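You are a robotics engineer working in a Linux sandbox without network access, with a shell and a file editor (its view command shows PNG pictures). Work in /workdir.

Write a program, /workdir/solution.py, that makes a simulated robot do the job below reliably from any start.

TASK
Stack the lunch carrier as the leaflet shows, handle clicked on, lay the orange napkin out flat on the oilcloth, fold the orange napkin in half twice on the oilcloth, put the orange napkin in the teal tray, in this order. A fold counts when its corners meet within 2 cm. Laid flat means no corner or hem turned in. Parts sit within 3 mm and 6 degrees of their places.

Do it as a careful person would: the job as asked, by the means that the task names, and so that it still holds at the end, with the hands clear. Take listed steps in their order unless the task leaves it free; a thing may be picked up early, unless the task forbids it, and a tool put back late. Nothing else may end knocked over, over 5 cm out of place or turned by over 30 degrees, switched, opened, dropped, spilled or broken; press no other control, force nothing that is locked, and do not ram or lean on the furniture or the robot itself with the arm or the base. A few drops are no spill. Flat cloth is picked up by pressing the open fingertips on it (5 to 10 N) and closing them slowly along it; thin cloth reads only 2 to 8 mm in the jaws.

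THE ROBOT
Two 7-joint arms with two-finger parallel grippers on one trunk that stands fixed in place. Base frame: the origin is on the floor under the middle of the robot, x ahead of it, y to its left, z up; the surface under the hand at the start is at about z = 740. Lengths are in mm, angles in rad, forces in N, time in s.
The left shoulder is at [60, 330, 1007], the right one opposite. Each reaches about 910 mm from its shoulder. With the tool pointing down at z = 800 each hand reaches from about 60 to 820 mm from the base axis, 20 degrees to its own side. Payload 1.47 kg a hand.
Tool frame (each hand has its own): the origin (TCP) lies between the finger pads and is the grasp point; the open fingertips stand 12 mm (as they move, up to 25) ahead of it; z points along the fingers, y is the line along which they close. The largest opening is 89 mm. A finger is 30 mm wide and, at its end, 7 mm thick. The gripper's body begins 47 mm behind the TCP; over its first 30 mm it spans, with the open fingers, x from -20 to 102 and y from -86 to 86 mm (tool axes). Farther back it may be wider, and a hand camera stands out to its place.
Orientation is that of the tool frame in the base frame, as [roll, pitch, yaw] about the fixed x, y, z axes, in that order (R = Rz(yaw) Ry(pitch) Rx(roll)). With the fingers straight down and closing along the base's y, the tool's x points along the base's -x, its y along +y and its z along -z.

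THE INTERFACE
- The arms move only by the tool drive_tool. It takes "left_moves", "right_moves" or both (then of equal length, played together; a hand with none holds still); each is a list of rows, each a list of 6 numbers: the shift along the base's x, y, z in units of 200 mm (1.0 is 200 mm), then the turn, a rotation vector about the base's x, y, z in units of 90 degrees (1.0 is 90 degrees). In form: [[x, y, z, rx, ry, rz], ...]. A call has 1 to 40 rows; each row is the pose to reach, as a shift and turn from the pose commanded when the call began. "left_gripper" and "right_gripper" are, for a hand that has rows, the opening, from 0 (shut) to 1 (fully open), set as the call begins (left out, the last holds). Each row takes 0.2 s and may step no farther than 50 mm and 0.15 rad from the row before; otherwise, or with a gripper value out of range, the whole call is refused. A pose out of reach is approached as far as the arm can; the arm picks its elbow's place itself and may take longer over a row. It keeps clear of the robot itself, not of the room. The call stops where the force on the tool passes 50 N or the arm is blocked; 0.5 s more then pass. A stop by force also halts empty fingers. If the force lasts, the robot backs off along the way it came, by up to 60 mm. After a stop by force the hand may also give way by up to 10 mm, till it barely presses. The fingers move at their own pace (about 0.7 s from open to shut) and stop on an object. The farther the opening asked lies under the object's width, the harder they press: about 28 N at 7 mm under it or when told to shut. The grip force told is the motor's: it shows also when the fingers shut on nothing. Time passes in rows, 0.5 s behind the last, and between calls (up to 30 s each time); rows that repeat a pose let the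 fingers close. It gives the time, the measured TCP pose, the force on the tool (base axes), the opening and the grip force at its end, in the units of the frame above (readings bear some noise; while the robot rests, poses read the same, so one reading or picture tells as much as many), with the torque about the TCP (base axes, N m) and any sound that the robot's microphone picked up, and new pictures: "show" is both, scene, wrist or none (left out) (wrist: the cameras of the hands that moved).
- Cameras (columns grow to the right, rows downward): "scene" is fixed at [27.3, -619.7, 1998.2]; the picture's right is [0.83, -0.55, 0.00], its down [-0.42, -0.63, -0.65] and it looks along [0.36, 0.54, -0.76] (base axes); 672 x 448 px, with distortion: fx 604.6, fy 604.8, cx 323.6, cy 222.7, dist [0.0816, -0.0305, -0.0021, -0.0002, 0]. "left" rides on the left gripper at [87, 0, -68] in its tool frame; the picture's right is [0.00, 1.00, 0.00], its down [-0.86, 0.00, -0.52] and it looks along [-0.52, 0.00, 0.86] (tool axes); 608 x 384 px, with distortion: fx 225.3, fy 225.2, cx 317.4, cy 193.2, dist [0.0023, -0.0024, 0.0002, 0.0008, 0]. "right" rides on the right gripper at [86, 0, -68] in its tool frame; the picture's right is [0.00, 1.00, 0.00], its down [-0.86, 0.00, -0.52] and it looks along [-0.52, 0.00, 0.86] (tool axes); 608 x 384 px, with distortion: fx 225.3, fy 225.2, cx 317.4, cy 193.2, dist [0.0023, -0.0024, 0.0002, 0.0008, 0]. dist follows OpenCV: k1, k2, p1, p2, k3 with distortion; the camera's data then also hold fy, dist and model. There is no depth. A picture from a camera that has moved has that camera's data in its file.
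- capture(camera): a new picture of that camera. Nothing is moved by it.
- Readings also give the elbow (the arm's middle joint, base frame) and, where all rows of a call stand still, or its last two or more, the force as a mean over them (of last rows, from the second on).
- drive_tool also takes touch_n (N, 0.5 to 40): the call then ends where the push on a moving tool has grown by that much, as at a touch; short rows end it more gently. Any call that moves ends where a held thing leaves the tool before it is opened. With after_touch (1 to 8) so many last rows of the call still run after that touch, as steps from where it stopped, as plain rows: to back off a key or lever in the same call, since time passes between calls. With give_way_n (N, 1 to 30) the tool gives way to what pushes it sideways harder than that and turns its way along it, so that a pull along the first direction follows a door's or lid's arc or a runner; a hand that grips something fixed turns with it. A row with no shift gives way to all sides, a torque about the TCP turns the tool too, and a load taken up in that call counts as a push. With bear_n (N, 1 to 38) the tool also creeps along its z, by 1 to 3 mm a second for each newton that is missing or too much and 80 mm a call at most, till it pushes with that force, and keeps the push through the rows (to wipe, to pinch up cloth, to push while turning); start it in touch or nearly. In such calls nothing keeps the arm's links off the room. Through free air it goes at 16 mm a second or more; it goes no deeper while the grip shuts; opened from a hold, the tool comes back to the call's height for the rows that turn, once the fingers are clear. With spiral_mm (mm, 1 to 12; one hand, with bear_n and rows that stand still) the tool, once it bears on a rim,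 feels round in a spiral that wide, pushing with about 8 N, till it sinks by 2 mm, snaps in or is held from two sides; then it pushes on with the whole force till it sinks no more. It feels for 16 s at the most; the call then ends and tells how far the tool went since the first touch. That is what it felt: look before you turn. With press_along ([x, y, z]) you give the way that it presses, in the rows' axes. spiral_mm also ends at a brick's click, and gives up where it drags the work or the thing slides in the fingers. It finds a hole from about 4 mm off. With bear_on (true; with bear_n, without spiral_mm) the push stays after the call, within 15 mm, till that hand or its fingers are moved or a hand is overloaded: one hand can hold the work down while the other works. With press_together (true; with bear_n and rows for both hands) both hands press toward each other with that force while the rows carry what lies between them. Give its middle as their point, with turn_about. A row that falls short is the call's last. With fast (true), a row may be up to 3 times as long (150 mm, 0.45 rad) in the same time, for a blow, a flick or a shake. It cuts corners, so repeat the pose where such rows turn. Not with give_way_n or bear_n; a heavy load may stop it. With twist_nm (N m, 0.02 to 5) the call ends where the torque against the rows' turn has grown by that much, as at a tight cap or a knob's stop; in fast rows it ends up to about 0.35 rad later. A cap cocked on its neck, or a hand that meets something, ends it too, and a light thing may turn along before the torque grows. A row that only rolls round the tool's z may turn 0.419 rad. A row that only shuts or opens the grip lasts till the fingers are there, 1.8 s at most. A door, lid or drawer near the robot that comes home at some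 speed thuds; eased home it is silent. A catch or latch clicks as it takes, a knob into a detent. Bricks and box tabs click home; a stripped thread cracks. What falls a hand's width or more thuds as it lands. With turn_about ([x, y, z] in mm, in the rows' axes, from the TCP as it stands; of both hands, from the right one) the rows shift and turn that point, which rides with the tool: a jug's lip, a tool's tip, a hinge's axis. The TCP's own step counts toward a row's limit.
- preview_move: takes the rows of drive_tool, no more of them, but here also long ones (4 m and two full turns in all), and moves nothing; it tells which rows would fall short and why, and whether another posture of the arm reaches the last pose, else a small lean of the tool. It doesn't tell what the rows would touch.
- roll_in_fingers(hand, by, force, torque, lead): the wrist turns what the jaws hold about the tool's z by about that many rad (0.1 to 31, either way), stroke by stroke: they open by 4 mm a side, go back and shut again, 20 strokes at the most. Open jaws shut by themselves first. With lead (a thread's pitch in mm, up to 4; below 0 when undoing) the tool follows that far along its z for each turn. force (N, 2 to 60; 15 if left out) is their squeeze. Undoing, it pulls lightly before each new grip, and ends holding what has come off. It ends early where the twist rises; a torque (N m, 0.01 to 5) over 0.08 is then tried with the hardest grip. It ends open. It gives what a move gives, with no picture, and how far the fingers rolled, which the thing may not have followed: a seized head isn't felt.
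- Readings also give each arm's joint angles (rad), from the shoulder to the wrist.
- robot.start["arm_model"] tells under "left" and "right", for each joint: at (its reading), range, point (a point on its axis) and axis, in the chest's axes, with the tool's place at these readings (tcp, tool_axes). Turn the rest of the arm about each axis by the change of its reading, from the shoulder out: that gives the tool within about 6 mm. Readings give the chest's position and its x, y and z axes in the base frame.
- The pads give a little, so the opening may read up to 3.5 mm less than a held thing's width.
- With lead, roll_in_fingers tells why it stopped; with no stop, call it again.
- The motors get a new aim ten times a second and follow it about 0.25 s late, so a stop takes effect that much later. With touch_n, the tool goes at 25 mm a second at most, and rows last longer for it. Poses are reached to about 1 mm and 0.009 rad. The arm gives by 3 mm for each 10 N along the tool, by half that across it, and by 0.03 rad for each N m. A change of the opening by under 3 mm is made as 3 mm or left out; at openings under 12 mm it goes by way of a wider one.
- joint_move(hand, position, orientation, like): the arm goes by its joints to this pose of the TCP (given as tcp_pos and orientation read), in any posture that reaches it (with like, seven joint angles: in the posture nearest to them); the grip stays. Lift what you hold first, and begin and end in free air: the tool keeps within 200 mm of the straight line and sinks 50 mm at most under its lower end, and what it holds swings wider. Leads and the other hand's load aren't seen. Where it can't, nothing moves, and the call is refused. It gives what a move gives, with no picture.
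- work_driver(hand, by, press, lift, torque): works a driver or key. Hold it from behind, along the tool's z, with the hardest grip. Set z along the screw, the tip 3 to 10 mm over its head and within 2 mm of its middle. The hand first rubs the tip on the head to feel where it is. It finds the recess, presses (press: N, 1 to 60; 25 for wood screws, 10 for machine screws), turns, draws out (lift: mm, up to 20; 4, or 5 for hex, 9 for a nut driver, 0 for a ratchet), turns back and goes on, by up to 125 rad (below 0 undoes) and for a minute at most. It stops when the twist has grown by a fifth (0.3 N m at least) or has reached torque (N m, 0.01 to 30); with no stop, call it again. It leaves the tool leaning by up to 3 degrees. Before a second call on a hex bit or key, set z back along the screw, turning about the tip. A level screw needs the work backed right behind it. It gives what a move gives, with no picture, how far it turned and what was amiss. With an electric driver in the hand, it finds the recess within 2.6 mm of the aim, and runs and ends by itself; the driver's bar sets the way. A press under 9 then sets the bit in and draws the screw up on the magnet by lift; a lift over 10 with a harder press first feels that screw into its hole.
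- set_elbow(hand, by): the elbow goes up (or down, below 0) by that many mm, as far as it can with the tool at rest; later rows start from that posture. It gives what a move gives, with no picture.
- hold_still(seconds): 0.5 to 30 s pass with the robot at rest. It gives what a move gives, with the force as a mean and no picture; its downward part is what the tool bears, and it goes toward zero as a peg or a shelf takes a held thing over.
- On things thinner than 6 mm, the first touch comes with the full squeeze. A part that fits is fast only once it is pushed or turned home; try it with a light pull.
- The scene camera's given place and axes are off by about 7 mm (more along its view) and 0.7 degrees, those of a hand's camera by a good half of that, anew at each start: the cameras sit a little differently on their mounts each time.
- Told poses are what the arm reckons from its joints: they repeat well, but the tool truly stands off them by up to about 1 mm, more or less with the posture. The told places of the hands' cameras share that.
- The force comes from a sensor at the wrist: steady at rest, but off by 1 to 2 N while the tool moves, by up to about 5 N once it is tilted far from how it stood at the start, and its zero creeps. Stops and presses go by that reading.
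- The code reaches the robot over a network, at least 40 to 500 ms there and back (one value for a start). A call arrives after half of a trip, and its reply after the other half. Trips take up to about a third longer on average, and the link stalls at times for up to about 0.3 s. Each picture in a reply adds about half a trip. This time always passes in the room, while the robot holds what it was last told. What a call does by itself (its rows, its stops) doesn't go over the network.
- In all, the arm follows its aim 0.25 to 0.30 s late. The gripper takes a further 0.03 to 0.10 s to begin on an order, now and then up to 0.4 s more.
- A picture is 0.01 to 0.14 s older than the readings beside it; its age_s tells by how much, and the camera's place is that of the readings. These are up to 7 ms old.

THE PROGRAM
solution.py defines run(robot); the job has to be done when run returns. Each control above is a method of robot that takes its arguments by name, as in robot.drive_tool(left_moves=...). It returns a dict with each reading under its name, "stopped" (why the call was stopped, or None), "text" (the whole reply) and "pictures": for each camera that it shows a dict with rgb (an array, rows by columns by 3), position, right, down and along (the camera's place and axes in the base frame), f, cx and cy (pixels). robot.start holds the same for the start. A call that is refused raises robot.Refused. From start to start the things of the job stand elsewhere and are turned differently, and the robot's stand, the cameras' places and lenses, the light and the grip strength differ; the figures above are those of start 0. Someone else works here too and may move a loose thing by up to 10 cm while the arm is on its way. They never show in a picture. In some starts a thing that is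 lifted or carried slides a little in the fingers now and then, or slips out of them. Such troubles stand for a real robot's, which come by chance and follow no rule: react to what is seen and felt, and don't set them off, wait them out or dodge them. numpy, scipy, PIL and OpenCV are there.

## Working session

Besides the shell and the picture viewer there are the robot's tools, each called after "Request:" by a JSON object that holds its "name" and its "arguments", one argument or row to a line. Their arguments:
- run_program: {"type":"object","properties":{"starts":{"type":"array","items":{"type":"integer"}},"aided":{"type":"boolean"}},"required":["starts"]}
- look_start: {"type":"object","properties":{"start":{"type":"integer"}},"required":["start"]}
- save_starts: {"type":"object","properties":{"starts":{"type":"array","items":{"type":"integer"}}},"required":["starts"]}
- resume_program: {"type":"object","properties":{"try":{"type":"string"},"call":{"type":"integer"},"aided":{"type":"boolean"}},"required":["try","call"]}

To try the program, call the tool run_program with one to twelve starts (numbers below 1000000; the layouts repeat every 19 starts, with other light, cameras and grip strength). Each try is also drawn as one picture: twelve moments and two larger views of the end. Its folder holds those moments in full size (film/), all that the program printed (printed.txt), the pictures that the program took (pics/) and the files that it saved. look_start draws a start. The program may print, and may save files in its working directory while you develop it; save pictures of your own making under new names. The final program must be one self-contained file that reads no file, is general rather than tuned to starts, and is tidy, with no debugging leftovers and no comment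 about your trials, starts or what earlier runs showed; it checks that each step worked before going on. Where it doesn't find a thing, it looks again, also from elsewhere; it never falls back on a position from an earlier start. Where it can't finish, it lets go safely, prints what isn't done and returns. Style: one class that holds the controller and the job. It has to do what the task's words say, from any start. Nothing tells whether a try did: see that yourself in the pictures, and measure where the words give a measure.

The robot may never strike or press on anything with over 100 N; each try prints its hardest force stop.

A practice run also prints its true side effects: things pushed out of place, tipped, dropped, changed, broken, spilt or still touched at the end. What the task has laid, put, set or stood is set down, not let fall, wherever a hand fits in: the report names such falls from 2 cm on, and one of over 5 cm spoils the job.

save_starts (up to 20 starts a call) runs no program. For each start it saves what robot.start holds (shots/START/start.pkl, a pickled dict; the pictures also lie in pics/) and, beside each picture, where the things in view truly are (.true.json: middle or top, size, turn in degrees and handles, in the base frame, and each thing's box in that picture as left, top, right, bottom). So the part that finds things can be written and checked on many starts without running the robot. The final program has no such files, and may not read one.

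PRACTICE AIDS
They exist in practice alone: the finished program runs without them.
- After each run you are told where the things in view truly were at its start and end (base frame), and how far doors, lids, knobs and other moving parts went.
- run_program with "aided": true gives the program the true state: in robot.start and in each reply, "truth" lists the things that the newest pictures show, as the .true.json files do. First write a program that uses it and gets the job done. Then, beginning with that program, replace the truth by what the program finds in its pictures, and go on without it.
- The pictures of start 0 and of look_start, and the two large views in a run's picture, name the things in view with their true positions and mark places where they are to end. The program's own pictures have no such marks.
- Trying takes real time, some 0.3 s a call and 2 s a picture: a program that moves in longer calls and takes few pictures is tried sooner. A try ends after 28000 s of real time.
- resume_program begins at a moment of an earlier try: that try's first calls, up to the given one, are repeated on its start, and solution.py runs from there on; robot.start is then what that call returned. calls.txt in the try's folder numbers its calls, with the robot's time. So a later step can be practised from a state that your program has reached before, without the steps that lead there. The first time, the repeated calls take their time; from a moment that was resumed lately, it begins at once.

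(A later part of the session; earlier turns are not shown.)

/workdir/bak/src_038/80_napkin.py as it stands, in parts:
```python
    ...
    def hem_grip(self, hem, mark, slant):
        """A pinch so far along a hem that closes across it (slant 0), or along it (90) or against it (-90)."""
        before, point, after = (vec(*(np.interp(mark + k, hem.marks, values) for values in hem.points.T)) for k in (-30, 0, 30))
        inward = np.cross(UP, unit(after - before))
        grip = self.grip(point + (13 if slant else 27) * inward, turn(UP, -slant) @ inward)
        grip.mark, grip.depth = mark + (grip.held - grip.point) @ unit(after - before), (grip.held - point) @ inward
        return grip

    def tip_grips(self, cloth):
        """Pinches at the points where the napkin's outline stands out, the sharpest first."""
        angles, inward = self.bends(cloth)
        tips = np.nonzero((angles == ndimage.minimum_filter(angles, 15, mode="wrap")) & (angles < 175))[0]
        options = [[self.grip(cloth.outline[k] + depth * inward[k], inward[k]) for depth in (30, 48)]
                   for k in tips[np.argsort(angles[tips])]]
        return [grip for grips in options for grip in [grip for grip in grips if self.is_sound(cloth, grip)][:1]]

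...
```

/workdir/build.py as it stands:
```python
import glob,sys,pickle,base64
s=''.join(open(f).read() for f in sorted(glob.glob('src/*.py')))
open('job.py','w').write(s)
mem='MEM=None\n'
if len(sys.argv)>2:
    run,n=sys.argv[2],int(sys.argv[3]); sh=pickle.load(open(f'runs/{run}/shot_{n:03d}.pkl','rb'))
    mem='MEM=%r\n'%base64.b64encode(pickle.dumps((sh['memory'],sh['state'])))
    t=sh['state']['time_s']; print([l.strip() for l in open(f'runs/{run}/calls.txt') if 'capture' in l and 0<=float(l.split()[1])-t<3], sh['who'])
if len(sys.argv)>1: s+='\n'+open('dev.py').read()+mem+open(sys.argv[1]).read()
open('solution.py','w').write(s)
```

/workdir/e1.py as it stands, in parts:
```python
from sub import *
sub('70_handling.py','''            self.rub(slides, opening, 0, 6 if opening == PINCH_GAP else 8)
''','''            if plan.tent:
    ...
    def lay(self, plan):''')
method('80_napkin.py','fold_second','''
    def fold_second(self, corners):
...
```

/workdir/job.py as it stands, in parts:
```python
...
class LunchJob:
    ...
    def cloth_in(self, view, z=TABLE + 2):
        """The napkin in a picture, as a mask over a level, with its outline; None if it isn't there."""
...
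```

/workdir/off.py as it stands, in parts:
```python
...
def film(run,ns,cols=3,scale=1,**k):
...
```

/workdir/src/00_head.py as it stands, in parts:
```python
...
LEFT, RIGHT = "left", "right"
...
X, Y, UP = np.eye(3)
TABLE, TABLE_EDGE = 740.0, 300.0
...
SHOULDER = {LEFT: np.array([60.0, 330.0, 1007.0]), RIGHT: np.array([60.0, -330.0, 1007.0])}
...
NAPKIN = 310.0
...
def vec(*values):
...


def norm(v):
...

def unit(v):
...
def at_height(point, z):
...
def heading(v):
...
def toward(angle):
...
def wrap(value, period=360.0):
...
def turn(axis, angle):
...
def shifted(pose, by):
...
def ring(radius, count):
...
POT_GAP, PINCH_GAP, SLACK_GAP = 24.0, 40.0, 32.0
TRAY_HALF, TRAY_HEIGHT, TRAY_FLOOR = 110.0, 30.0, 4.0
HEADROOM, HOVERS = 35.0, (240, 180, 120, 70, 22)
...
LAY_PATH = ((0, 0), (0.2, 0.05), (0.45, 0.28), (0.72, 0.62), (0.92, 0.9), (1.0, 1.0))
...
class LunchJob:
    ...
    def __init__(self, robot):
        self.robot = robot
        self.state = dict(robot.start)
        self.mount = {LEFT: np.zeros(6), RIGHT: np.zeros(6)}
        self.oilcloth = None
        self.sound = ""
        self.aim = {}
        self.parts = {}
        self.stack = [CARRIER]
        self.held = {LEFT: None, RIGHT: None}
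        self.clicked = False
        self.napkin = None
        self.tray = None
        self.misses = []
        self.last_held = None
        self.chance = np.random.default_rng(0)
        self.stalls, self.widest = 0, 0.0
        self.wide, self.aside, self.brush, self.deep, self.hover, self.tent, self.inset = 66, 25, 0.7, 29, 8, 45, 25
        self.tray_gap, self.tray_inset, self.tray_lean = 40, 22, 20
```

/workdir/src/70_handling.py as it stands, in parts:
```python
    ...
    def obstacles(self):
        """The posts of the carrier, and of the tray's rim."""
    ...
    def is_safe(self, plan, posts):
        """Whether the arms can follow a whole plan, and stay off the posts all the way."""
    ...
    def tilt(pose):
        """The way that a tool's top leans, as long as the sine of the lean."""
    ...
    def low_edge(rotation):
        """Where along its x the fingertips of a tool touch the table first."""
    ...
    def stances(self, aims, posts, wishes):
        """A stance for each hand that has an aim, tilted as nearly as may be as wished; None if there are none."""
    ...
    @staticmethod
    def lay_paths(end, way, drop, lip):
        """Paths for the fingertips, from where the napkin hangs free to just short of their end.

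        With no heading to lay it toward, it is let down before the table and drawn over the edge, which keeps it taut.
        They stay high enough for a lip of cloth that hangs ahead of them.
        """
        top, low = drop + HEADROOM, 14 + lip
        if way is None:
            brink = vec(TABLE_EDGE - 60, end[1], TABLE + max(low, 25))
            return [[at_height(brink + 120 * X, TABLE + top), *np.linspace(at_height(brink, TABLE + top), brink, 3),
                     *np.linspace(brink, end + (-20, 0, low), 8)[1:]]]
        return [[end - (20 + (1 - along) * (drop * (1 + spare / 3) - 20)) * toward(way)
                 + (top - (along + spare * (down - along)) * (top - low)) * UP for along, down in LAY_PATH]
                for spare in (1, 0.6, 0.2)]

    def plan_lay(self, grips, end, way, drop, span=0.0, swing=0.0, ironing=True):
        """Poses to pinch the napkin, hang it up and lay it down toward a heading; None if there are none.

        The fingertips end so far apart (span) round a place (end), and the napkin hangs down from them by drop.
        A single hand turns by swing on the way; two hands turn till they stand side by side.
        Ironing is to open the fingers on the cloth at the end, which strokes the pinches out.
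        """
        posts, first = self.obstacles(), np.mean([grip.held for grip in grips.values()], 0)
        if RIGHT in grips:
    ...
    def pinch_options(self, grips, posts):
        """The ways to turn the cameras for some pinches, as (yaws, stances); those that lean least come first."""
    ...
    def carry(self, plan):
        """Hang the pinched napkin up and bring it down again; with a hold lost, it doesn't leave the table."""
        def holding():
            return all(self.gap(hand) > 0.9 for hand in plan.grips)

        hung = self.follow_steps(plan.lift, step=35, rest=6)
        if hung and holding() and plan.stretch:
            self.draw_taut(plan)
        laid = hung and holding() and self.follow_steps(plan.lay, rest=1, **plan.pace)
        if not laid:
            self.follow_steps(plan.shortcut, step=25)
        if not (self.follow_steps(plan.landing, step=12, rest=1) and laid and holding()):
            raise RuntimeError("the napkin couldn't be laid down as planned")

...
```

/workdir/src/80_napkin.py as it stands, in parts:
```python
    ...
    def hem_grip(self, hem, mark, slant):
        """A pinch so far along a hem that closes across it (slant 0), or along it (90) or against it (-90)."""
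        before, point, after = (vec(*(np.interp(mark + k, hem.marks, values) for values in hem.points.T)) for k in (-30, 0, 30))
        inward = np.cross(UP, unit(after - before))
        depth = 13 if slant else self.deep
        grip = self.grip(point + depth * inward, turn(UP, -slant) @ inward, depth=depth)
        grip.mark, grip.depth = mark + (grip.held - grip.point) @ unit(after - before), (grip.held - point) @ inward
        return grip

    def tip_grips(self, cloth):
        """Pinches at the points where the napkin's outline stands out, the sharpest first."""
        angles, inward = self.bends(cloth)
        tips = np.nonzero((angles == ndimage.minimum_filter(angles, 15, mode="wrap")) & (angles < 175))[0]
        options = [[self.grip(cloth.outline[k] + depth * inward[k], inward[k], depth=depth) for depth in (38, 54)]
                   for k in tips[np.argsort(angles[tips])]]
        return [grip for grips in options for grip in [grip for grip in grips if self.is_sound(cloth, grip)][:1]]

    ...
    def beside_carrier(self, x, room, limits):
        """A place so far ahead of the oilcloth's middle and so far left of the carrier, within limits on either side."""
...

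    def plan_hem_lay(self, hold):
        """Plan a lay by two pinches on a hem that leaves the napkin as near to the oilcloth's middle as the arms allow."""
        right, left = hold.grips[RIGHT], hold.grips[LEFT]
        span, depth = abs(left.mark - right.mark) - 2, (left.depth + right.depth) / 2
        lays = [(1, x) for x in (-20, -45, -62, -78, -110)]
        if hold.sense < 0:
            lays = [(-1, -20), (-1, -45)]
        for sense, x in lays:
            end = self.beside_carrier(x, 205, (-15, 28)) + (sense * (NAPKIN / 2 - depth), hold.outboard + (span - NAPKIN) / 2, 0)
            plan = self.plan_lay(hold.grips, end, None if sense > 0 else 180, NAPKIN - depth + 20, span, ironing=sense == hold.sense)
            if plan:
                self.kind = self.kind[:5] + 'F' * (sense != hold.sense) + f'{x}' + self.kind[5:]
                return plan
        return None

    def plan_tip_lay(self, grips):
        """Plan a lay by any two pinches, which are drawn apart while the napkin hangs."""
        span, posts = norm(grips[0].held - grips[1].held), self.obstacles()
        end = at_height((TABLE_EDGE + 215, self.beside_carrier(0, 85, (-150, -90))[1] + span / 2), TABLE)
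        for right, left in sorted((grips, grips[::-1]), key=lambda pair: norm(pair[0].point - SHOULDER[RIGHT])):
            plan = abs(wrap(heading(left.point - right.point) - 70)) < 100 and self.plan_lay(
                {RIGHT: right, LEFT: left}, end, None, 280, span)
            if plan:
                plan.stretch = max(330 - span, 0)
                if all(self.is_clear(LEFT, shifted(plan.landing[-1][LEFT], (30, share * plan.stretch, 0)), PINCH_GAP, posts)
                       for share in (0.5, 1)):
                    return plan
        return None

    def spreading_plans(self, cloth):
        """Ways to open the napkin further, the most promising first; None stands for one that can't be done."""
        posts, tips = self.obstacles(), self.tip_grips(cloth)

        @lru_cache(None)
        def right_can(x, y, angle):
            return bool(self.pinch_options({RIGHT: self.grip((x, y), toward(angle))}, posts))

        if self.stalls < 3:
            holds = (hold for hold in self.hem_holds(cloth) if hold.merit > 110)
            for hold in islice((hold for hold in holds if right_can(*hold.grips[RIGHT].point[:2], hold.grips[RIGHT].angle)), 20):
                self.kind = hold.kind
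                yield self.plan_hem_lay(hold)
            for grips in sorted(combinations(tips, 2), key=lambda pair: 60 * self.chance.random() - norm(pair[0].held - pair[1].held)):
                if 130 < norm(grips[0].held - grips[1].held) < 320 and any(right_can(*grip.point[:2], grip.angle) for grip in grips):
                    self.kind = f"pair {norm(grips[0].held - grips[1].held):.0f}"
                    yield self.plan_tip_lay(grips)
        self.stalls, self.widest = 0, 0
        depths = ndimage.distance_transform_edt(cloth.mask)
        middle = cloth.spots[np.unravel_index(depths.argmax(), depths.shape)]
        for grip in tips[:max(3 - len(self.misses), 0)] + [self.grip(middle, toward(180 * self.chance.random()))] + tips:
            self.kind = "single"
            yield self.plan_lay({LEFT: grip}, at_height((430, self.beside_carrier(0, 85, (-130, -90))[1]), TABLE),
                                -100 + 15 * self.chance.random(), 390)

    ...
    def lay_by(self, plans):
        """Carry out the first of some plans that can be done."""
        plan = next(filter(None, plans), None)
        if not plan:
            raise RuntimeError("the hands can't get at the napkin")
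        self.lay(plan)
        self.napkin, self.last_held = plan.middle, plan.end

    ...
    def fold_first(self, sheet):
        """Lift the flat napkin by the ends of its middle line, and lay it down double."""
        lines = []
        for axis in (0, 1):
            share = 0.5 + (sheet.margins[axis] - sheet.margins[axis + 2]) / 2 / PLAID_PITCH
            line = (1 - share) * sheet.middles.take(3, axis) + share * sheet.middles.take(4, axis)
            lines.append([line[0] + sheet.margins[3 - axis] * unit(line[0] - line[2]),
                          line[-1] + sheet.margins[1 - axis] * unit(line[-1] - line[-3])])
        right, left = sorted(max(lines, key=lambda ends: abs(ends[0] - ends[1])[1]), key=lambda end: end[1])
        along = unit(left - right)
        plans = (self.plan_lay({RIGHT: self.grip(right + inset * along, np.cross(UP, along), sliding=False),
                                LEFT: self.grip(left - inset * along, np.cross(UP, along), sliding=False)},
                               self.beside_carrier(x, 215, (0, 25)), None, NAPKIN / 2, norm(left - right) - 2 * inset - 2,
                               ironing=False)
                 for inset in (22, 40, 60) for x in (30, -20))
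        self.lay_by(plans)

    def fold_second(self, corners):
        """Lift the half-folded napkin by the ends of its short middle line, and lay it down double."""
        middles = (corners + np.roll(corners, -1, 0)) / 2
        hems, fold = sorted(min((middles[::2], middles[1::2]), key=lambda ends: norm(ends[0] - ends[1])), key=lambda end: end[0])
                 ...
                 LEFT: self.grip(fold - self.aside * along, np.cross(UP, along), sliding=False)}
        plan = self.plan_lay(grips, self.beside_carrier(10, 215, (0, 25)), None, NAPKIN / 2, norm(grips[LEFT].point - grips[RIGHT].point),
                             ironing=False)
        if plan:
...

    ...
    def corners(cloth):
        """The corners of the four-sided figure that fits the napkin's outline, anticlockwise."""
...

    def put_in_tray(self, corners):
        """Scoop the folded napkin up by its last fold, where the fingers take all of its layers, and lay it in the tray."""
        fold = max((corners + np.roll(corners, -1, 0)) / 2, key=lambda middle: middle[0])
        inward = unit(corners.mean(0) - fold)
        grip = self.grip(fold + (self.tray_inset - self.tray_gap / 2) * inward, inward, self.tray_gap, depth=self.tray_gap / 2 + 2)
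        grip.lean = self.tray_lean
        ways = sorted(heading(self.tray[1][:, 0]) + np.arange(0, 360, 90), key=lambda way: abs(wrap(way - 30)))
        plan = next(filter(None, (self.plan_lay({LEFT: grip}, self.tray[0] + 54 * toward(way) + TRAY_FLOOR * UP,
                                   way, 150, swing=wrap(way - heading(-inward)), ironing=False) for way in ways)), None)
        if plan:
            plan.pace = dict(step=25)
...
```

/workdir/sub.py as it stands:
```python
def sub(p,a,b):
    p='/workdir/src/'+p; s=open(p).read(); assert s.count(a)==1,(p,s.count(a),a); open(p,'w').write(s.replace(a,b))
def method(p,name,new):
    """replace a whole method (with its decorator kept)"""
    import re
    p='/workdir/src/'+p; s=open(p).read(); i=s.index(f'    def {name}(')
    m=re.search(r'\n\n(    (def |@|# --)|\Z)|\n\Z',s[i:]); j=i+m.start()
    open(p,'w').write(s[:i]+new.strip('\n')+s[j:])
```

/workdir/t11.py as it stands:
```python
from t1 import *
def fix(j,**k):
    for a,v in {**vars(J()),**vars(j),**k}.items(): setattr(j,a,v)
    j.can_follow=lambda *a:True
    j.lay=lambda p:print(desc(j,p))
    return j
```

View /workdir/tmp/a.png

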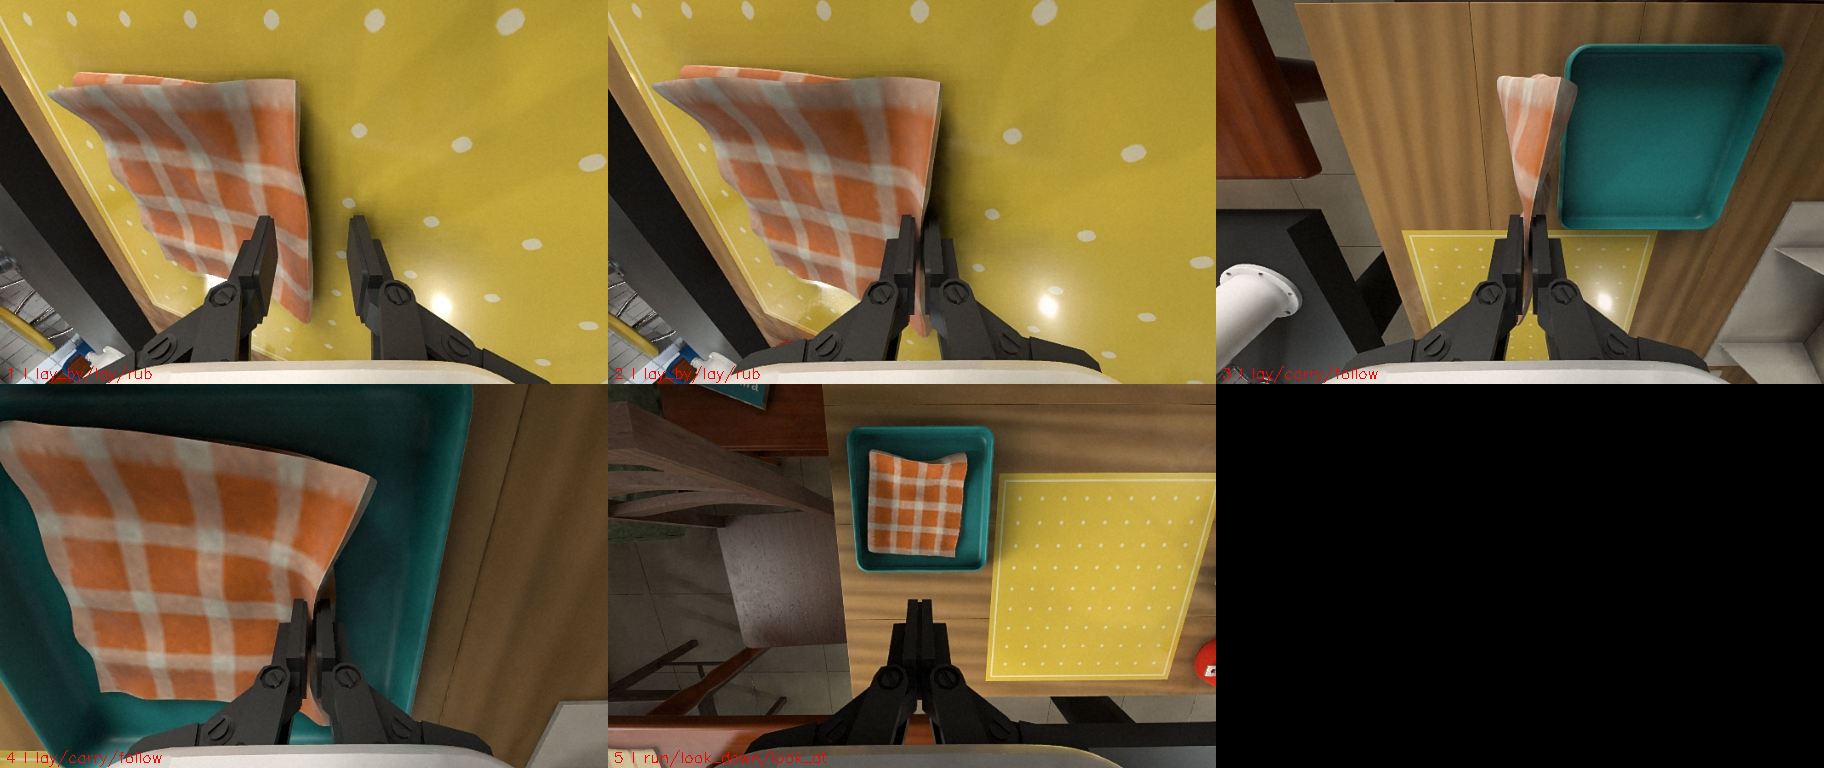

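```bash
cd /workdir; cat > tmp/e.py <<'E'
from sub import *
method('70_handling.py','lay_paths','''
    def over_edge(end, drop):
        """A way to lay the napkin: let it down before the table and draw it over the edge, which keeps it taut."""
        top, brink = TABLE + drop + HEADROOM, vec(TABLE_EDGE - 60, end[1], TABLE + 30)
        path = [at_height(brink + 120 * X, top), *np.linspace(at_height(brink, top), brink, 3),
                *np.linspace(brink, end + (-20, 0, 30), 8)[1:]]
        return SimpleNamespace(paths=[path], end=end, along=X, middle=end - drop / 2 * X, pace=dict(step=30))

    @staticmethod
    def in_a_sweep(end, along, drop):
        """A way to lay the napkin: sweep it down on the table, with the hands going along a direction."""
        top = drop + HEADROOM
        paths = [[end - (20 + (1 - gone) * (drop * (1 + spare / 3) - 20)) * along
                  + (top - (gone + spare * (down - gone)) * (top - 30)) * UP for gone, down in LAY_PATH]
                 for spare in (1, 0.6, 0.2)]
        return SimpleNamespace(paths=paths, end=end, along=along, middle=end - min(drop / 2, 140) * along,
                               pace=dict(step=145, fast=True))

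    def over_rim(self, along):
        """A way to lay the folded napkin in the tray: draw it in over the rim, which keeps its layers even."""
        end, above = self.tray[0] + self.tray_far * along + TRAY_FLOOR * UP, (TRAY_HEIGHT + self.tray_high) * UP
        path = self.in_a_sweep(end - 150 * along + above - 30 * UP, along, NAPKIN / 2).paths[0]
        return SimpleNamespace(paths=[path + [end - k * along + above for k in (100, 30)]], end=end, along=along,
                               middle=self.tray[0], pace=dict(step=25))
''')
method('70_handling.py','plan_lay','''
    def plan_lay(self, grips, way, span=0.0, swing=0.0, ironing=True):
        """Poses to pinch the napkin, hang it up and lay it down in a certain way; None if there are none.

        The fingertips go so far apart (span). A single hand turns by swing; two hands turn till they stand side by side.
        Ironing is to open the fingers on the cloth at the end, which strokes the pinches out.
        """
        posts, first = self.obstacles(), np.mean([grip.held for grip in grips.values()], 0)
        if RIGHT in grips:
            swing = wrap(90 - heading(grips[LEFT].held - first))
        offsets = {LEFT: span / 2 * Y, RIGHT: -span / 2 * Y}
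        back = {hand: ironing * turn(UP, swing) @ (grip.point - grip.held) for hand, grip in grips.items()}

        def aims(middle, share=1, slides=None):
            return {hand: SimpleNamespace(
                point=middle + turn(UP, (share - 1) * swing) @ offsets[hand], yaw=yaws[hand] + share * swing,
                edge=self.low_edge(pinch[hand][1]), roll=np.eye(3), slide=slides and slides[hand],
                opening=grips[hand].opening if ironing else SLACK_GAP) for hand in grips}

        def between(start, stop, route):
            """Stances for steps of (middle, share of the swing), which tilt over from one stance to another."""
            found = []
            for step, share in zip(route, np.linspace(0, 1, len(route))):
                found.append(self.stances(aims(*step), posts, {
                    hand: (1 - share) * self.tilt(start[hand]) + share * self.tilt(stop[hand]) for hand in grips}))
                if not found[-1]:
                    return None
            return found

        for yaws, pinch in self.pinch_options(grips, posts):
            rest = None
            for path in way.paths:
                rise = [(first + (path[0] - first) * (share, share, min(0.5 + 2 * share, 1)), share)
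                        for share in np.linspace(0, 1, 3 + int(abs(swing) / 30))]
                fall = [(point, 1) for point in path]
                twists = [[(aim.yaw - heading(aim.point - SHOULDER[hand])) % 360 for hand, aim in aims(*step).items()]
                          for step in rise + fall]
                if abs(np.diff(twists, axis=0)).max() > 180:
                    continue
                rest = rest or self.stances(aims(way.end + 5 * UP, slides=back), posts,
                                            {hand: self.tilt(pinch[hand]) / 2 for hand in grips})
                if not rest:
                    break
                hang = self.stances(aims(path[0]), posts, {hand: self.tilt(rest[hand]) / 2 for hand in grips})
                lay = hang and between(hang, rest, fall)
                lift = lay and between(pinch, hang, rise)
                if lift:
                    plan = SimpleNamespace(
                        grips=grips, way=way, pinch=pinch, lift=lift, lay=lay[1:], back=ironing and back, stretch=0, tent=False,
                        shortcut=[step for step, point in zip(lay, path) if point[0] > TABLE_EDGE + 50][1:],
                        landing=[{hand: shifted(pose, 4 * UP - 30 * way.along) for hand, pose in rest.items()}, rest])
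                    if self.is_safe(plan, posts):
                        return plan
        return None
''')
sub('70_handling.py',"rest=1, **plan.pace)","rest=1, **plan.way.pace)")
method('80_napkin.py','grip','''
    def grip(point, closing, opening=PINCH_GAP, sliding=True, lean=0.0):
        """A pinch at a point.

        A hand that slides along its closing direction keeps the finger on that side in place.
        With a lean, the other finger is the lower one.
        """
        point = at_height(point, TABLE)
        return SimpleNamespace(point=point, angle=heading(closing), opening=opening, lean=lean,
                               held=point + sliding * opening / 2 * unit(closing))
''')
sub('80_napkin.py',"turn(UP, -slant) @ inward, depth=depth)","turn(UP, -slant) @ inward)")
sub('80_napkin.py',"inward[k], depth=depth) for","inward[k]) for")
method('80_napkin.py','plan_hem_lay','''
    def plan_hem_lay(self, hold):
        """Plan a lay by two pinches on a hem that leaves the napkin as near to the oilcloth's middle as the arms allow."""
        right, left = hold.grips[RIGHT], hold.grips[LEFT]
        span, depth = abs(left.mark - right.mark) - 2, (left.depth + right.depth) / 2
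        for x in (-20, -45, -62, -78, -110) if hold.sense > 0 else (-20, -45):
            end = self.beside_carrier(x, 205, (-15, 28)) + (hold.sense * (NAPKIN / 2 - depth), hold.outboard + (span - NAPKIN) / 2, 0)
            drop = NAPKIN - depth + 20
            plan = self.plan_lay(hold.grips, self.over_edge(end, drop) if hold.sense > 0 else self.in_a_sweep(end, -X, drop), span)
            if plan:
                self.kind = self.kind[:5] + f'{x}' + self.kind[5:]
                return plan
        return None
''')
sub('80_napkin.py',"{RIGHT: right, LEFT: left}, end, None, 280, span)","{RIGHT: right, LEFT: left}, self.over_edge(end, 280), span)")
sub('80_napkin.py','''            yield self.plan_lay({LEFT: grip}, at_height((430, self.beside_carrier(0, 85, (-130, -90))[1]), TABLE),
                                -100 + 15 * self.chance.random(), 390)''','''            end = at_height((430, self.beside_carrier(0, 85, (-130, -90))[1]), TABLE)
            yield self.plan_lay({LEFT: grip}, self.in_a_sweep(end, toward(-100 + 15 * self.chance.random()), 390))''')
sub('80_napkin.py',"self.napkin, self.last_held = plan.middle, plan.end","self.napkin, self.last_held = plan.way.middle, plan.way.end")
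sub('80_napkin.py',"self.beside_carrier(x, 215, (0, 25)), None, NAPKIN / 2, norm(left - right)","self.over_edge(self.beside_carrier(x, 215, (0, 25)), NAPKIN / 2), norm(left - right)")
sub('80_napkin.py',"self.beside_carrier(10, 215, (0, 25)), None, NAPKIN / 2, norm(grips","self.over_edge(self.beside_carrier(10, 215, (0, 25)), NAPKIN / 2), norm(grips")
method('80_napkin.py','put_in_tray','''
    def put_in_tray(self, corners):
        """Scoop the folded napkin up by its last fold, where the fingers take all of its layers, and lay it in the tray."""
        fold = max((corners + np.roll(corners, -1, 0)) / 2, key=lambda middle: middle[0])
        inward = unit(corners.mean(0) - fold)
        grip = self.grip(fold + (self.tray_inset - self.tray_gap / 2) * inward, inward, self.tray_gap, lean=self.tray_lean)
        sides = sorted(ring(1, 4) @ self.tray[1].T, key=lambda side: -side @ toward(60))
        self.lay_by(self.plan_lay({LEFT: grip}, self.over_rim(side), swing=wrap(heading(side) - heading(-inward)), ironing=False)
                    for side in sides[:2])
''')
sub('00_head.py',"self.tray_gap, self.tray_inset, self.tray_lean = 40, 22, 20","self.tray_gap, self.tray_inset, self.tray_lean, self.tray_far, self.tray_high = 40, 22, 20, 58, 10")
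E
python tmp/e.py; cat > tmp/q.py <<'E'
from t11 import *
j,v=L('045_start6',0); c=j.cloth_in(v); fix(j,tray_gap=40,tray_inset=22,tray_lean=20)
j.lay=lambda p:print(p.way.end,[(s[LEFT][0].round().tolist(),j.tilt(s[LEFT]).round(1)[:2].tolist()) for s in p.lay+p.landing])
for f in (54,58,62,66):
  for h in (10,14):
    j.tray_far=f; j.tray_high=h
    try: j.put_in_tray(j.corners(c))
    except Exception as e: print(f,h,e)
E
python tmp/q.py; grep -n "def desc" -A8 t1.py
```

```text
[690. 642. 744.] [([690.0, 323.0, 960.0], [-0.0, -0.0]), ([690.0, 369.0, 923.0], [-0.0, -0.0]), ([690.0, 420.0, 869.0], [-0.0, -0.0]), ([690.0, 457.0, 824.0], [-0.0, -0.0]), ([690.0, 472.0, 808.0], [-0.0, -0.0]), ([690.0, 542.0, 808.0], [-0.0, -0.0]), ([690.0, 612.0, 808.0], [-0.0, -0.0]), ([690.0, 612.0, 777.0], [-0.0, -0.0]), ([690.0, 642.0, 773.0], [-0.0, -0.0])]
[690. 642. 744.] [([690.0, 323.0, 964.0], [-0.0, -0.0]), ([690.0, 369.0, 927.0], [-0.0, -0.0]), ([690.0, 420.0, 873.0], [-0.0, -0.0]), ([690.0, 457.0, 828.0], [-0.0, -0.0]), ([690.0, 472.0, 812.0], [-0.0, -0.0]), ([690.0, 542.0, 812.0], [-0.0, -0.0]), ([690.0, 612.0, 812.0], [-0.0, -0.0]), ([690.0, 612.0, 777.0], [-0.0, -0.0]), ([690.0, 642.0, 773.0], [-0.0, -0.0])]
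[690. 646. 744.] [([690.0, 327.0, 960.0], [-0.0, -0.0]), ([690.0, 373.0, 923.0], [-0.0, -0.0]), ([690.0, 424.0, 869.0], [-0.0, -0.0]), ([690.0, 461.0, 824.0], [-0.0, -0.0]), ([690.0, 476.0, 808.0], [-0.0, -0.0]), ([690.0, 546.0, 808.0], [-0.0, -0.0]), ([690.0, 616.0, 808.0], [-0.0, -0.0]), ([690.0, 616.0, 777.0], [-0.0, -0.0]), ([690.0, 646.0, 773.0], [-0.0, -0.0])]
[690. 646. 744.] [([690.0, 327.0, 964.0], [-0.0, -0.0]), ([690.0, 373.0, 927.0], [-0.0, -0.0]), ([690.0, 424.0, 873.0], [-0.0, -0.0]), ([690.0, 461.0, 828.0], [-0.0, -0.0]), ([690.0, 476.0, 812.0], [-0.0, -0.0]), ([690.0, 546.0, 812.0], [-0.0, -0.0]), ([690.0, 616.0, 812.0], [-0.0, -0.0]), ([690.0, 616.0, 777.0], [-0.0, -0.0]), ([690.0, 646.0, 773.0], [-0.0, -0.0])]
[690. 650. 744.] [([690.0, 331.0, 960.0], [-0.0, -0.0]), ([690.0, 377.0, 923.0], [-0.0, -0.0]), ([690.0, 428.0, 869.0], [-0.0, -0.0]), ([690.0, 465.0, 824.0], [-0.0, -0.0]), ([690.0, 480.0, 808.0], [-0.0, -0.0]), ([690.0, 550.0, 808.0], [-0.0, -0.0]), ([690.0, 620.0, 808.0], [-0.0, -0.0]), ([690.0, 620.0, 777.0], [-0.0, -0.0]), ([690.0, 650.0, 773.0], [-0.0, -0.0])]
[690. 650. 744.] [([690.0, 331.0, 964.0], [-0.0, -0.0]), ([690.0, 377.0, 927.0], [-0.0, -0.0]), ([690.0, 428.0, 873.0], [-0.0, -0.0]), ([690.0, 465.0, 828.0], [-0.0, -0.0]), ([690.0, 480.0, 812.0], [-0.0, -0.0]), ([690.0, 550.0, 812.0], [-0.0, -0.0]), ([690.0, 620.0, 812.0], [-0.0, -0.0]), ([690.0, 620.0, 777.0], [-0.0, -0.0]), ([690.0, 650.0, 773.0], [-0.0, -0.0])]
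66 10 the hands can't get at the napkin
66 14 the hands can't get at the napkin
5:def desc(j,p):
6-    f=lambda st:'/'.join(f"{h[0]}{np.degrees(np.arcsin(norm(j.tilt(q)))):.0f}" for h,q in sorted(st.items()))
7-    mid=lambda st:np.mean([q[0] for q in st.values()],0)-j.oilcloth[0]
8-    return f"pinch {f(p.pinch)} hang {f(p.lift[-1])} {mid(p.lift[-1]).astype(int)} rest {f(p.landing[-1])} {mid(p.landing[-1]).astype(int)}"
9-if __name__=='__main__':
10-  for r in sys.argv[1:]:
11-    for n in shots(r,'see_napkin'):
12-        j,v=Lx(r,n); c=j.cloth_in(v)
13-        if not c or not c.whole: continue
```

```bash
cd /workdir; python - <<'E'
from sub import *
sub('70_handling.py',"for k in (100, 30)]], end=end, along=along,","for k in (100, 10)]], end=end, brush=10 * along,")
sub('70_handling.py',"end=end, along=X, middle","end=end, brush=30 * X, middle")
sub('70_handling.py',"end=end, along=along, middle","end=end, brush=30 * along, middle")
sub('70_handling.py',"4 * UP - 30 * way.along","4 * UP - way.brush")
E
sed -i 's/^VAR=.*/VAR=dict(tray_gap=40,tray_inset=22,tray_lean=20,tray_far=62,tray_high=10)/' x_tr.py; python build.py x_tr.py 044_start6 3
```

```text
['252 427.1 s capture'] see_napkin/look_down/look_at
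```

Request:
{"name": "resume_program", "arguments": {
  "try": "044_start6",
  "call": 252,
  "aided": true
}}

```text
start 6: the program ran to its end; ended at 462 s after 25 calls; force stops 0; side effects: none; picture: runs/047_start6/film.png
truly, at the start (base frame, mm): lunch carrier middle [548.0, -13.0, 835.0], turned -88.0 degrees; red lunch pot middle [391.0, -13.0, 767.0], turned -91.0 degrees; yellow lunch pot middle [700.0, -21.0, 767.0], turned -85.0 degrees; carrier lid middle [385.0, -178.0, 754.0], turned -93.0 degrees; lunch spoon middle [677.0, -214.0, 746.0], turned 94.0 degrees; carrier handle middle [663.0, -146.0, 755.0], turned 8.0 degrees; orange napkin middle [472.0, 577.0, 762.0], its own corners [[507.0, 579.0, 741.0], [477.0, 460.0, 741.0], [522.0, 566.0, 766.0], [403.0, 708.0, 754.0]], 20% lying open; oilcloth top [540.0, 270.0, 740.0], turned -90.0 degrees; lunch tray top [690.0, 590.0, 744.0], turned -90.0 degrees; red stave middle [568.0, -317.0, 814.0], turned -90.0 degrees; blue stave middle [614.0, -317.0, 814.0], turned -90.0 degrees
truly, at the end (base frame, mm): lunch carrier middle [548.0, -13.0, 835.0], turned -88.0 degrees; red lunch pot middle [391.0, -13.0, 767.0], turned -91.0 degrees; yellow lunch pot middle [700.0, -21.0, 767.0], turned -85.0 degrees; carrier lid middle [385.0, -178.0, 754.0], turned -93.0 degrees; lunch spoon middle [677.0, -214.0, 746.0], turned 94.0 degrees; carrier handle middle [663.0, -146.0, 755.0], turned 8.0 degrees; orange napkin middle [694.0, 585.0, 747.0], its own corners [[771.0, 512.0, 745.0], [772.0, 513.0, 749.0], [772.0, 517.0, 745.0], [766.0, 513.0, 745.0]], 26% lying open; oilcloth top [540.0, 270.0, 740.0], turned -90.0 degrees; lunch tray top [690.0, 590.0, 744.0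], turned -90.0 degrees; white stave middle [568.0, -473.0, 814.0], turned -90.0 degrees; blue stave middle [568.0, -395.0, 814.0], turned -90.0 degrees; tension hoop middle [444.0, -383.0, 748.0], turned -60.0 degrees; white stave middle [614.0, -395.0, 814.0], turned -90.0 degrees; red stave middle [568.0, -317.0, 814.0], turned -90.0 degrees; teal tray middle [690.0, 590.0, 755.0], turned -90.0 degrees; blue stave middle [614.0, -317.0, 814.0], turned -90.0 degrees
grip [[-2, 2, 0], [-2, -2, 3], [5, -4, -1], [-1, 4, -1]] [-138.  -80.  -24.] 4.4
hang [[-2, -5, -4], [2, -12, 2], [0, 12, 0], [0, 6, 1]] [  68.    5. -169.] 4.0
down [[1, -2, -1], [2, -1, 3], [2, 4, -1], [-4, -1, -1]] [  80. -137.  -27.] 4.4
tray  l4.4/19 d [4,5,5,5,7,7] top 762 open 0.26 [[231,242,5],[232,243,9],[232,247,5],[226,243,5]]
```

```bash
cd /workdir; python - <<'E'
from off import *
film('047_start6',[3,4,5],cols=3)
E
```

```text
(no output)
```

View /workdir/tmp/a.png

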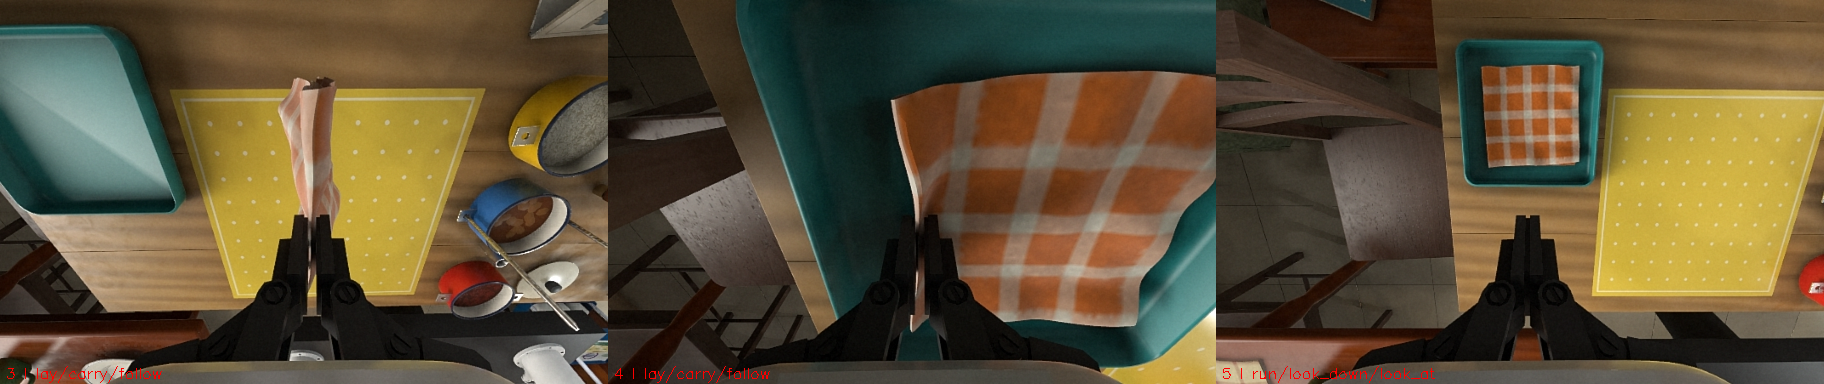

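```bash
cd /workdir; cp -r src bak/src_047; sed -n 60,325p src/50_carrier.py
```

```text
        self.go(hand, self.within_reach(hand, shifted(grasp, 70 * UP)), shifted(grasp, 30 * UP), step=25, rest=1)
        if self.move(hand, grasp, touch_n=6, rest=1) and self.error(hand, grasp) > 4:
            raise RuntimeError(f"the fingers met something over the {name}")
        self.set_gap(hand, 0, 2)
        if not widths[0] < self.gap(hand) < widths[1]:
            self.set_gap(hand, gap, 2)
            raise RuntimeError(f"the fingers didn't close on the {name}")
        found = self.parts.pop(name)
        self.held[hand] = SimpleNamespace(name=name, pose=chain(inverse(self.pose(hand)), found), origin=found, gap=gap)
        self.go(hand, shifted(self.pose(hand), 15 * UP), step=8)
        return hand

    def best_grasp(self, name, candidates, gap, planned):
        """Of (grasp, pose at the carrier, merit), the one with most room and reach; a planned one is kept to."""
        posts, options = self.posts(name), []
        for grasp, over, merit in candidates:
            room = self.clearance(grasp, gap, posts) - 2
            for hand in planned[:1] if planned else OTHER:
                ease = max(self.ease(hand, pose) for pose in over)
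                margin = min(room, self.ease(hand, grasp), ease, 10)
                bonus = merit + (hand == RIGHT) + min(ease, 40) / 20
                if planned:
                    bonus -= angle_between(grasp[1], planned[1][1]) / 2
                options.append((margin + bonus, margin, hand, grasp))
        _, margin, hand, grasp = max(options, key=lambda option: option[0])
        if margin < -1 and not planned:
            raise RuntimeError(f"no hand can get at the {name}")
        return hand, grasp

    def gauge(self, hand, views, freedom=IN_PINCH):
        """Measure how the hand's load sits in the fingers."""
        held = self.held[hand]
        outline, best = SHAPES[held.name], (0, None)
        for spans in ((4, 3, 2), (8, 5, 3, 2), (20, 14, 9, 5, 3, 2)):
            pose = self.fit_shape(views, chain(self.pose(hand), held.pose), outline, freedom, spans)
            support = self.support(views, pose, outline, 1.5)
            if support > best[0] + 0.05:
                best = support, pose
        if best[0] < 0.5:
            raise RuntimeError(f"the {held.name} isn't in the fingers as it should be")
        held.pose = chain(inverse(self.pose(hand)), best[1])

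    def tool_for(self, hand, pose):
        """The tool pose that brings the hand's load to a pose."""
        return chain(pose, inverse(self.held[hand].pose))

    def let_go(self, hand):
        """Open the fingers and draw them back off the load."""
        self.set_gap(hand, self.held[hand].gap, 2)
        self.held[hand] = None
        pose = self.pose(hand)
        self.go(hand, *(self.within_reach(hand, shifted(pose, -back * pose[1][:, 2])) for back in (20, 40, 60)))

    def put_back(self, hand):
        """Set the hand's load down where it came from, if it is still in the fingers."""
        held = self.held[hand]
        self.parts[held.name] = held.origin
        if self.gap(hand) > 0.5:
            self.clear_for(hand)
            self.travel(hand, self.tool_for(hand, shifted(held.origin, 60 * UP)))
            self.lower(hand, shifted(held.origin, 40 * UP), held.origin)
            self.let_go(hand)
        self.held[hand] = None

    # ---------------------------------------------------------------- stacking the carrier

    def seat(self, height, angle=0.0):
        """The pose of a part whose foot is at a height over the carrier's, turned by an angle against it."""
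        return chain(self.parts[CARRIER], (height * UP, turn(UP, angle)))

    def line_up(self, hand, freedom):
        """Hold the load over the carrier and measure both; returns the angle at which it is to go on."""
        for _ in range(3):
            overs = {angle: self.tool_for(hand, self.seat(ROD_HEIGHT + 12, angle)) for angle in (0, 180)}
            angle = max(overs, key=lambda a: min(self.ease(hand, shifted(overs[a], -20 * UP)), 25)
                        - angle_between(overs[a][1], self.pose(hand)[1]) / 90)
            self.travel(hand, self.within_reach(hand, overs[angle]))
            view = self.look(hand)
            self.gauge(hand, [view], freedom)
            if self.track(CARRIER, view, 0.5):
                return angle
            self.search(CARRIER, OTHER[hand])
            self.clear_for(hand)
        raise RuntimeError("the carrier doesn't stay put")

    def lower(self, hand, start, end):
        """Lower the load from one pose toward another till it touches; returns how far above that it is then."""
        ready = self.tool_for(hand, start)
        if self.pose(hand)[0][2] > ready[0][2] + 20:
            self.go(hand, shifted(ready, 15 * UP), step=20)
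        self.go(hand, ready, step=8, rest=2)
        self.settle(hand, ready)
        self.move(hand, self.tool_for(hand, shifted(end, -6 * UP)), touch_n=4, step=8)
        return self.height_over(hand, end)

    def height_over(self, hand, pose):
        return chain(self.pose(hand), self.held[hand].pose)[0][2] - pose[0][2]

    def feel_in(self, hand, end, radius):
        """Push the load, which has touched short of its end pose, on lightly; on a rim, let it feel its way."""
        for search in ({}, {"spiral_mm": radius}):
            if self.height_over(hand, end) > 3:
                self.drive(**{hand + "_moves": [[0.0] * 6] * 8}, bear_n=7, press_along=[0, 0, -1], **search)

    def put_on(self, hand, start, foot, freedom=IN_PINCH):
        """Lower the load onto the carrier from one height of its foot to another, and let go there."""
        for _ in range(4):
            angle = self.line_up(hand, freedom)
            end = self.seat(foot, angle)
            if self.lower(hand, self.seat(start, angle), end) < 15:
                self.feel_in(hand, end, 3)
            if abs(self.height_over(hand, end)) <= 3:
                return self.let_go(hand)
        raise RuntimeError(f"the {self.held[hand].name} doesn't go down onto the carrier")

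    def pot_grasp(self, name, planned):
        """A pinch on the pot's wall, best at right angles to its ears."""
        candidates = []
        for angle in np.arange(0, 360, 7.5):
            for side in (90, -90):
                local = 52.5 * toward(angle) + (POT_HEIGHT + 5) * UP, facing(angle + side)
                overs = [chain(self.seat(ROD_HEIGHT - 25, flip), local) for flip in (0, 180)]
                candidates.append((chain(self.parts[name], local), overs, 3 * abs(toward(angle)[1])))
        return self.best_grasp(name, candidates, POT_GAP, planned)

    def put_pot(self, name):
        hand = self.take(name, lambda planned: self.pot_grasp(name, planned), POT_GAP, (0.5, 10))
        self.put_on(hand, ROD_HEIGHT - 38, TIER * self.tiers())

    def lid_grasp(self, planned):
        grasps = [(self.parts[LID][0] + 38.5 * UP, facing(yaw)) for yaw in range(0, 360, 10)]
        overs = [chain(self.seat(ROD_HEIGHT + 48), (0 * UP, facing(yaw))) for yaw in (0, 180)]
        candidates = [(grasp, overs, -angle_between(grasp[1], facing(160)) / 60) for grasp in grasps]
        return self.best_grasp(LID, candidates, 44, planned)

    def put_lid(self):
        hand = self.take(LID, self.lid_grasp, 44, (14, 26))
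        held = self.held[hand]
        held.pose = held.pose[0], held.pose[1] @ turn(UP, heading(held.pose[1][0]))
        self.put_on(hand, 3 * TIER + 16, 3 * TIER, (2, 2, 2, 3, 3, 0.01))

    def handle_grasp(self, planned):
        """A standing handle is taken across its middle; a lying one beside it, to clear the lid's knob later."""
        pose, candidates = self.parts[HANDLE], []
        standing = pose[1][2, 2] > 0.7
        for offset in [0] if standing else (-34, 34):
            for flip in (0, 180):
                place = at_height(apply(pose, (offset, 0, 22)), TABLE + (34 if standing else 27))
                grasp = place, facing(heading(pose[1][:, 0]) + flip)
                overs = [chain(self.seat(ROD_HEIGHT, angle), chain(inverse(pose), grasp)) for angle in (0, 180)]
                candidates.append((grasp, overs, -2 * np.sign(offset * grasp[1][:, 0] @ pose[1][:, 0])))
        return self.best_grasp(HANDLE, candidates, 34, planned)

    def put_handle(self):
        hand = self.take(HANDLE, self.handle_grasp, 30, (10, 22))
        self.put_on(hand, ROD_HEIGHT + 6, HANDLE_FOOT + 2, (3, 1, 2, 0.5, 4, 0.5))

    def click_handle(self):
        """Press on the handle with the shut fingers till its catch is heard."""
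        self.search(CARRIER)
        for offset in (0, 45, -45):
            options = [(hand, chain(self.seat(HANDLE_FOOT + 30 + self.tip_length(0), angle), (offset * X, DOWN)))
                       for hand in OTHER for angle in (0, 180)]
            hand, top = max(options, key=lambda option: min(self.ease(*option), 20) + (option[0] == RIGHT)
                            - angle_between(option[1][1], self.pose(option[0])[1]) / 360)
            self.clear_for(hand)
            self.travel(hand, shifted(top, 15 * UP), gap=0)
            if not self.move(hand, shifted(top, -4 * UP), touch_n=5, step=5):
                raise RuntimeError("the handle isn't where it was seen")
            self.set_gap(hand, 0, 12, bear_n=36, press_along=[0, 0, -1])
            self.clicked = "snap" in self.sound or "click" in self.sound
            self.go(hand, shifted(top, 30 * UP), step=15)
            if self.clicked:
                return
        raise RuntimeError("the handle doesn't click")

    def spoon_grasp(self, planned):
        """A pinch on the grip with the camera toward the bowl, leaning a little toward the carrier's free side."""
        pose = self.parts[SPOON]
        along = pose[1][:, 2]
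        lean = 6 * np.sign(np.cross(UP, self.parts[CARRIER][0] - pose[0]) @ along)
        rotation = turn(along, lean) @ facing(heading(along) + 180)
        return RIGHT, (apply(pose, 40 * UP) - 21.5 * rotation[:, 2], rotation)

    def hand_over_spoon(self):
        """The right hand stands the spoon upright in the air, and the left one takes it by the bowl."""
        self.travel(RIGHT, shifted(SPOON_WATCH, (0, 90, 30)))
        self.gauge(RIGHT, [self.look(RIGHT)], (3, 3, 3, 4, 4, 0.01))
        spoon = chain(self.pose(RIGHT), self.held[RIGHT].pose)
        spoon = spoon[0], axes(spoon[1][:, 2], X)
        local = max(((145 * UP, facing(yaw)) for yaw in (180, 0)), key=lambda local: min(
            self.spare_twist(LEFT, chain(pose, local)) for pose in (spoon, self.spoon_seat(0))))
        grasp = chain(spoon, local)
        self.travel(LEFT, shifted(grasp, 50 * UP), grasp[0][2] + 50, gap=40)
        self.go(LEFT, grasp, touch_n=4, rest=1)
        self.set_gap(LEFT, 0, 2)
        if self.gap(LEFT) < 0.5:
            raise RuntimeError("the left hand missed the spoon")
        rest = apply(self.oilcloth, (-110, -150, 6)), turn(X, -65) @ turn(UP, 90)
        self.held[LEFT] = SimpleNamespace(name=SPOON, pose=inverse(local), origin=rest, gap=18)
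        self.set_gap(RIGHT, 50, 2)
        self.held[RIGHT] = None
        self.go(RIGHT, SPOON_WATCH, rest=2)

    def gauge_spoon(self):
        """Let both cameras measure how the spoon hangs from the left hand."""
        upright = SPOON_WATCH[0] + (0, 112, -10), np.eye(3)
        self.travel(LEFT, self.tool_for(LEFT, upright), 1110)
        if self.error(RIGHT, SPOON_WATCH) > 5:
            self.travel(RIGHT, SPOON_WATCH)
        self.gauge(LEFT, [self.look(LEFT), self.look(RIGHT)], (25, 25, 5, 12, 12, 0.01))
        self.park(RIGHT)

    def spoon_is_in(self):
        """Whether the left camera sees the green grip go into the socket's mouth."""
        points = apply(self.parts[CARRIER], [(0, SOCKET_OFFSET, SOCKET_HEIGHT + z) for z in (4, 10, -30, -37)])
        red, _, _ = self.tints(self.colours(self.look(LEFT), points)[0])
        return list(red < -0.3) == [True, True, False, False]

    def spoon_seat(self, rise):
        return chain(self.parts[CARRIER], (vec(0, SOCKET_OFFSET, SPOON_FOOT + rise), np.eye(3)))

    def put_spoon(self):
        self.take(SPOON, self.spoon_grasp, 20, (6, 14))
        self.hand_over_spoon()
        for _ in range(4):
            self.gauge_spoon()
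            over = self.tool_for(LEFT, self.spoon_seat(SOCKET_HEIGHT + 15))
            along = self.parts[CARRIER][1][:, 0]
            beside = shifted(over, 130 * along * np.sign(along @ (SHOULDER[LEFT] - over[0])))
            self.travel(LEFT, shifted(beside, 160 * UP), over[0][2] + 160)
            if not self.track(CARRIER, self.look(LEFT), 0.45):
                self.search(CARRIER)
                self.park(RIGHT)
                continue
            self.go(LEFT, beside, over, step=30, rest=2)
            self.track(CARRIER, self.look(LEFT), 0.45)
            if self.lower(LEFT, self.spoon_seat(SOCKET_HEIGHT + 3), self.spoon_seat(0)) > 10:
                self.feel_in(LEFT, self.spoon_seat(0), 5)
            if self.height_over(LEFT, self.spoon_seat(0)) < 15 and self.spoon_is_in():
                return self.let_go(LEFT)
            self.go(LEFT, (at_height(self.pose(LEFT)[0], over[0][2]), over[1]), beside, step=30)
        raise RuntimeError("the spoon doesn't go into its socket")

    def sits(self, name):
        """Look whether a part is in its place on the carrier, and note it if so."""
        self.stack.append(name)
        places = self.around(CARRIER) + SEARCH_VIEWS * (name not in self.parts)
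        if self.attempt(lambda: self.glance(CARRIER, RIGHT, places)):
            self.parts.pop(name, None)
        else:
            self.stack.pop()
        return name in self.stack

    def stack_carrier(self):
        for name in (CARRIER, YELLOW):
            self.search(name)
        for name, put in ((RED, lambda: self.put_pot(RED)), (YELLOW, lambda: self.put_pot(YELLOW)),
                          (LID, self.put_lid), (HANDLE, self.put_handle)):
            self.achieve(f"the {name} isn't on the carrier", put, lambda: self.sits(name))
        self.achieve("the handle isn't clicked on", self.click_handle, lambda: self.clicked)
        self.achieve("the spoon isn't in its socket", self.put_spoon, lambda: SPOON not in self.parts and self.spoon_is_in())
```

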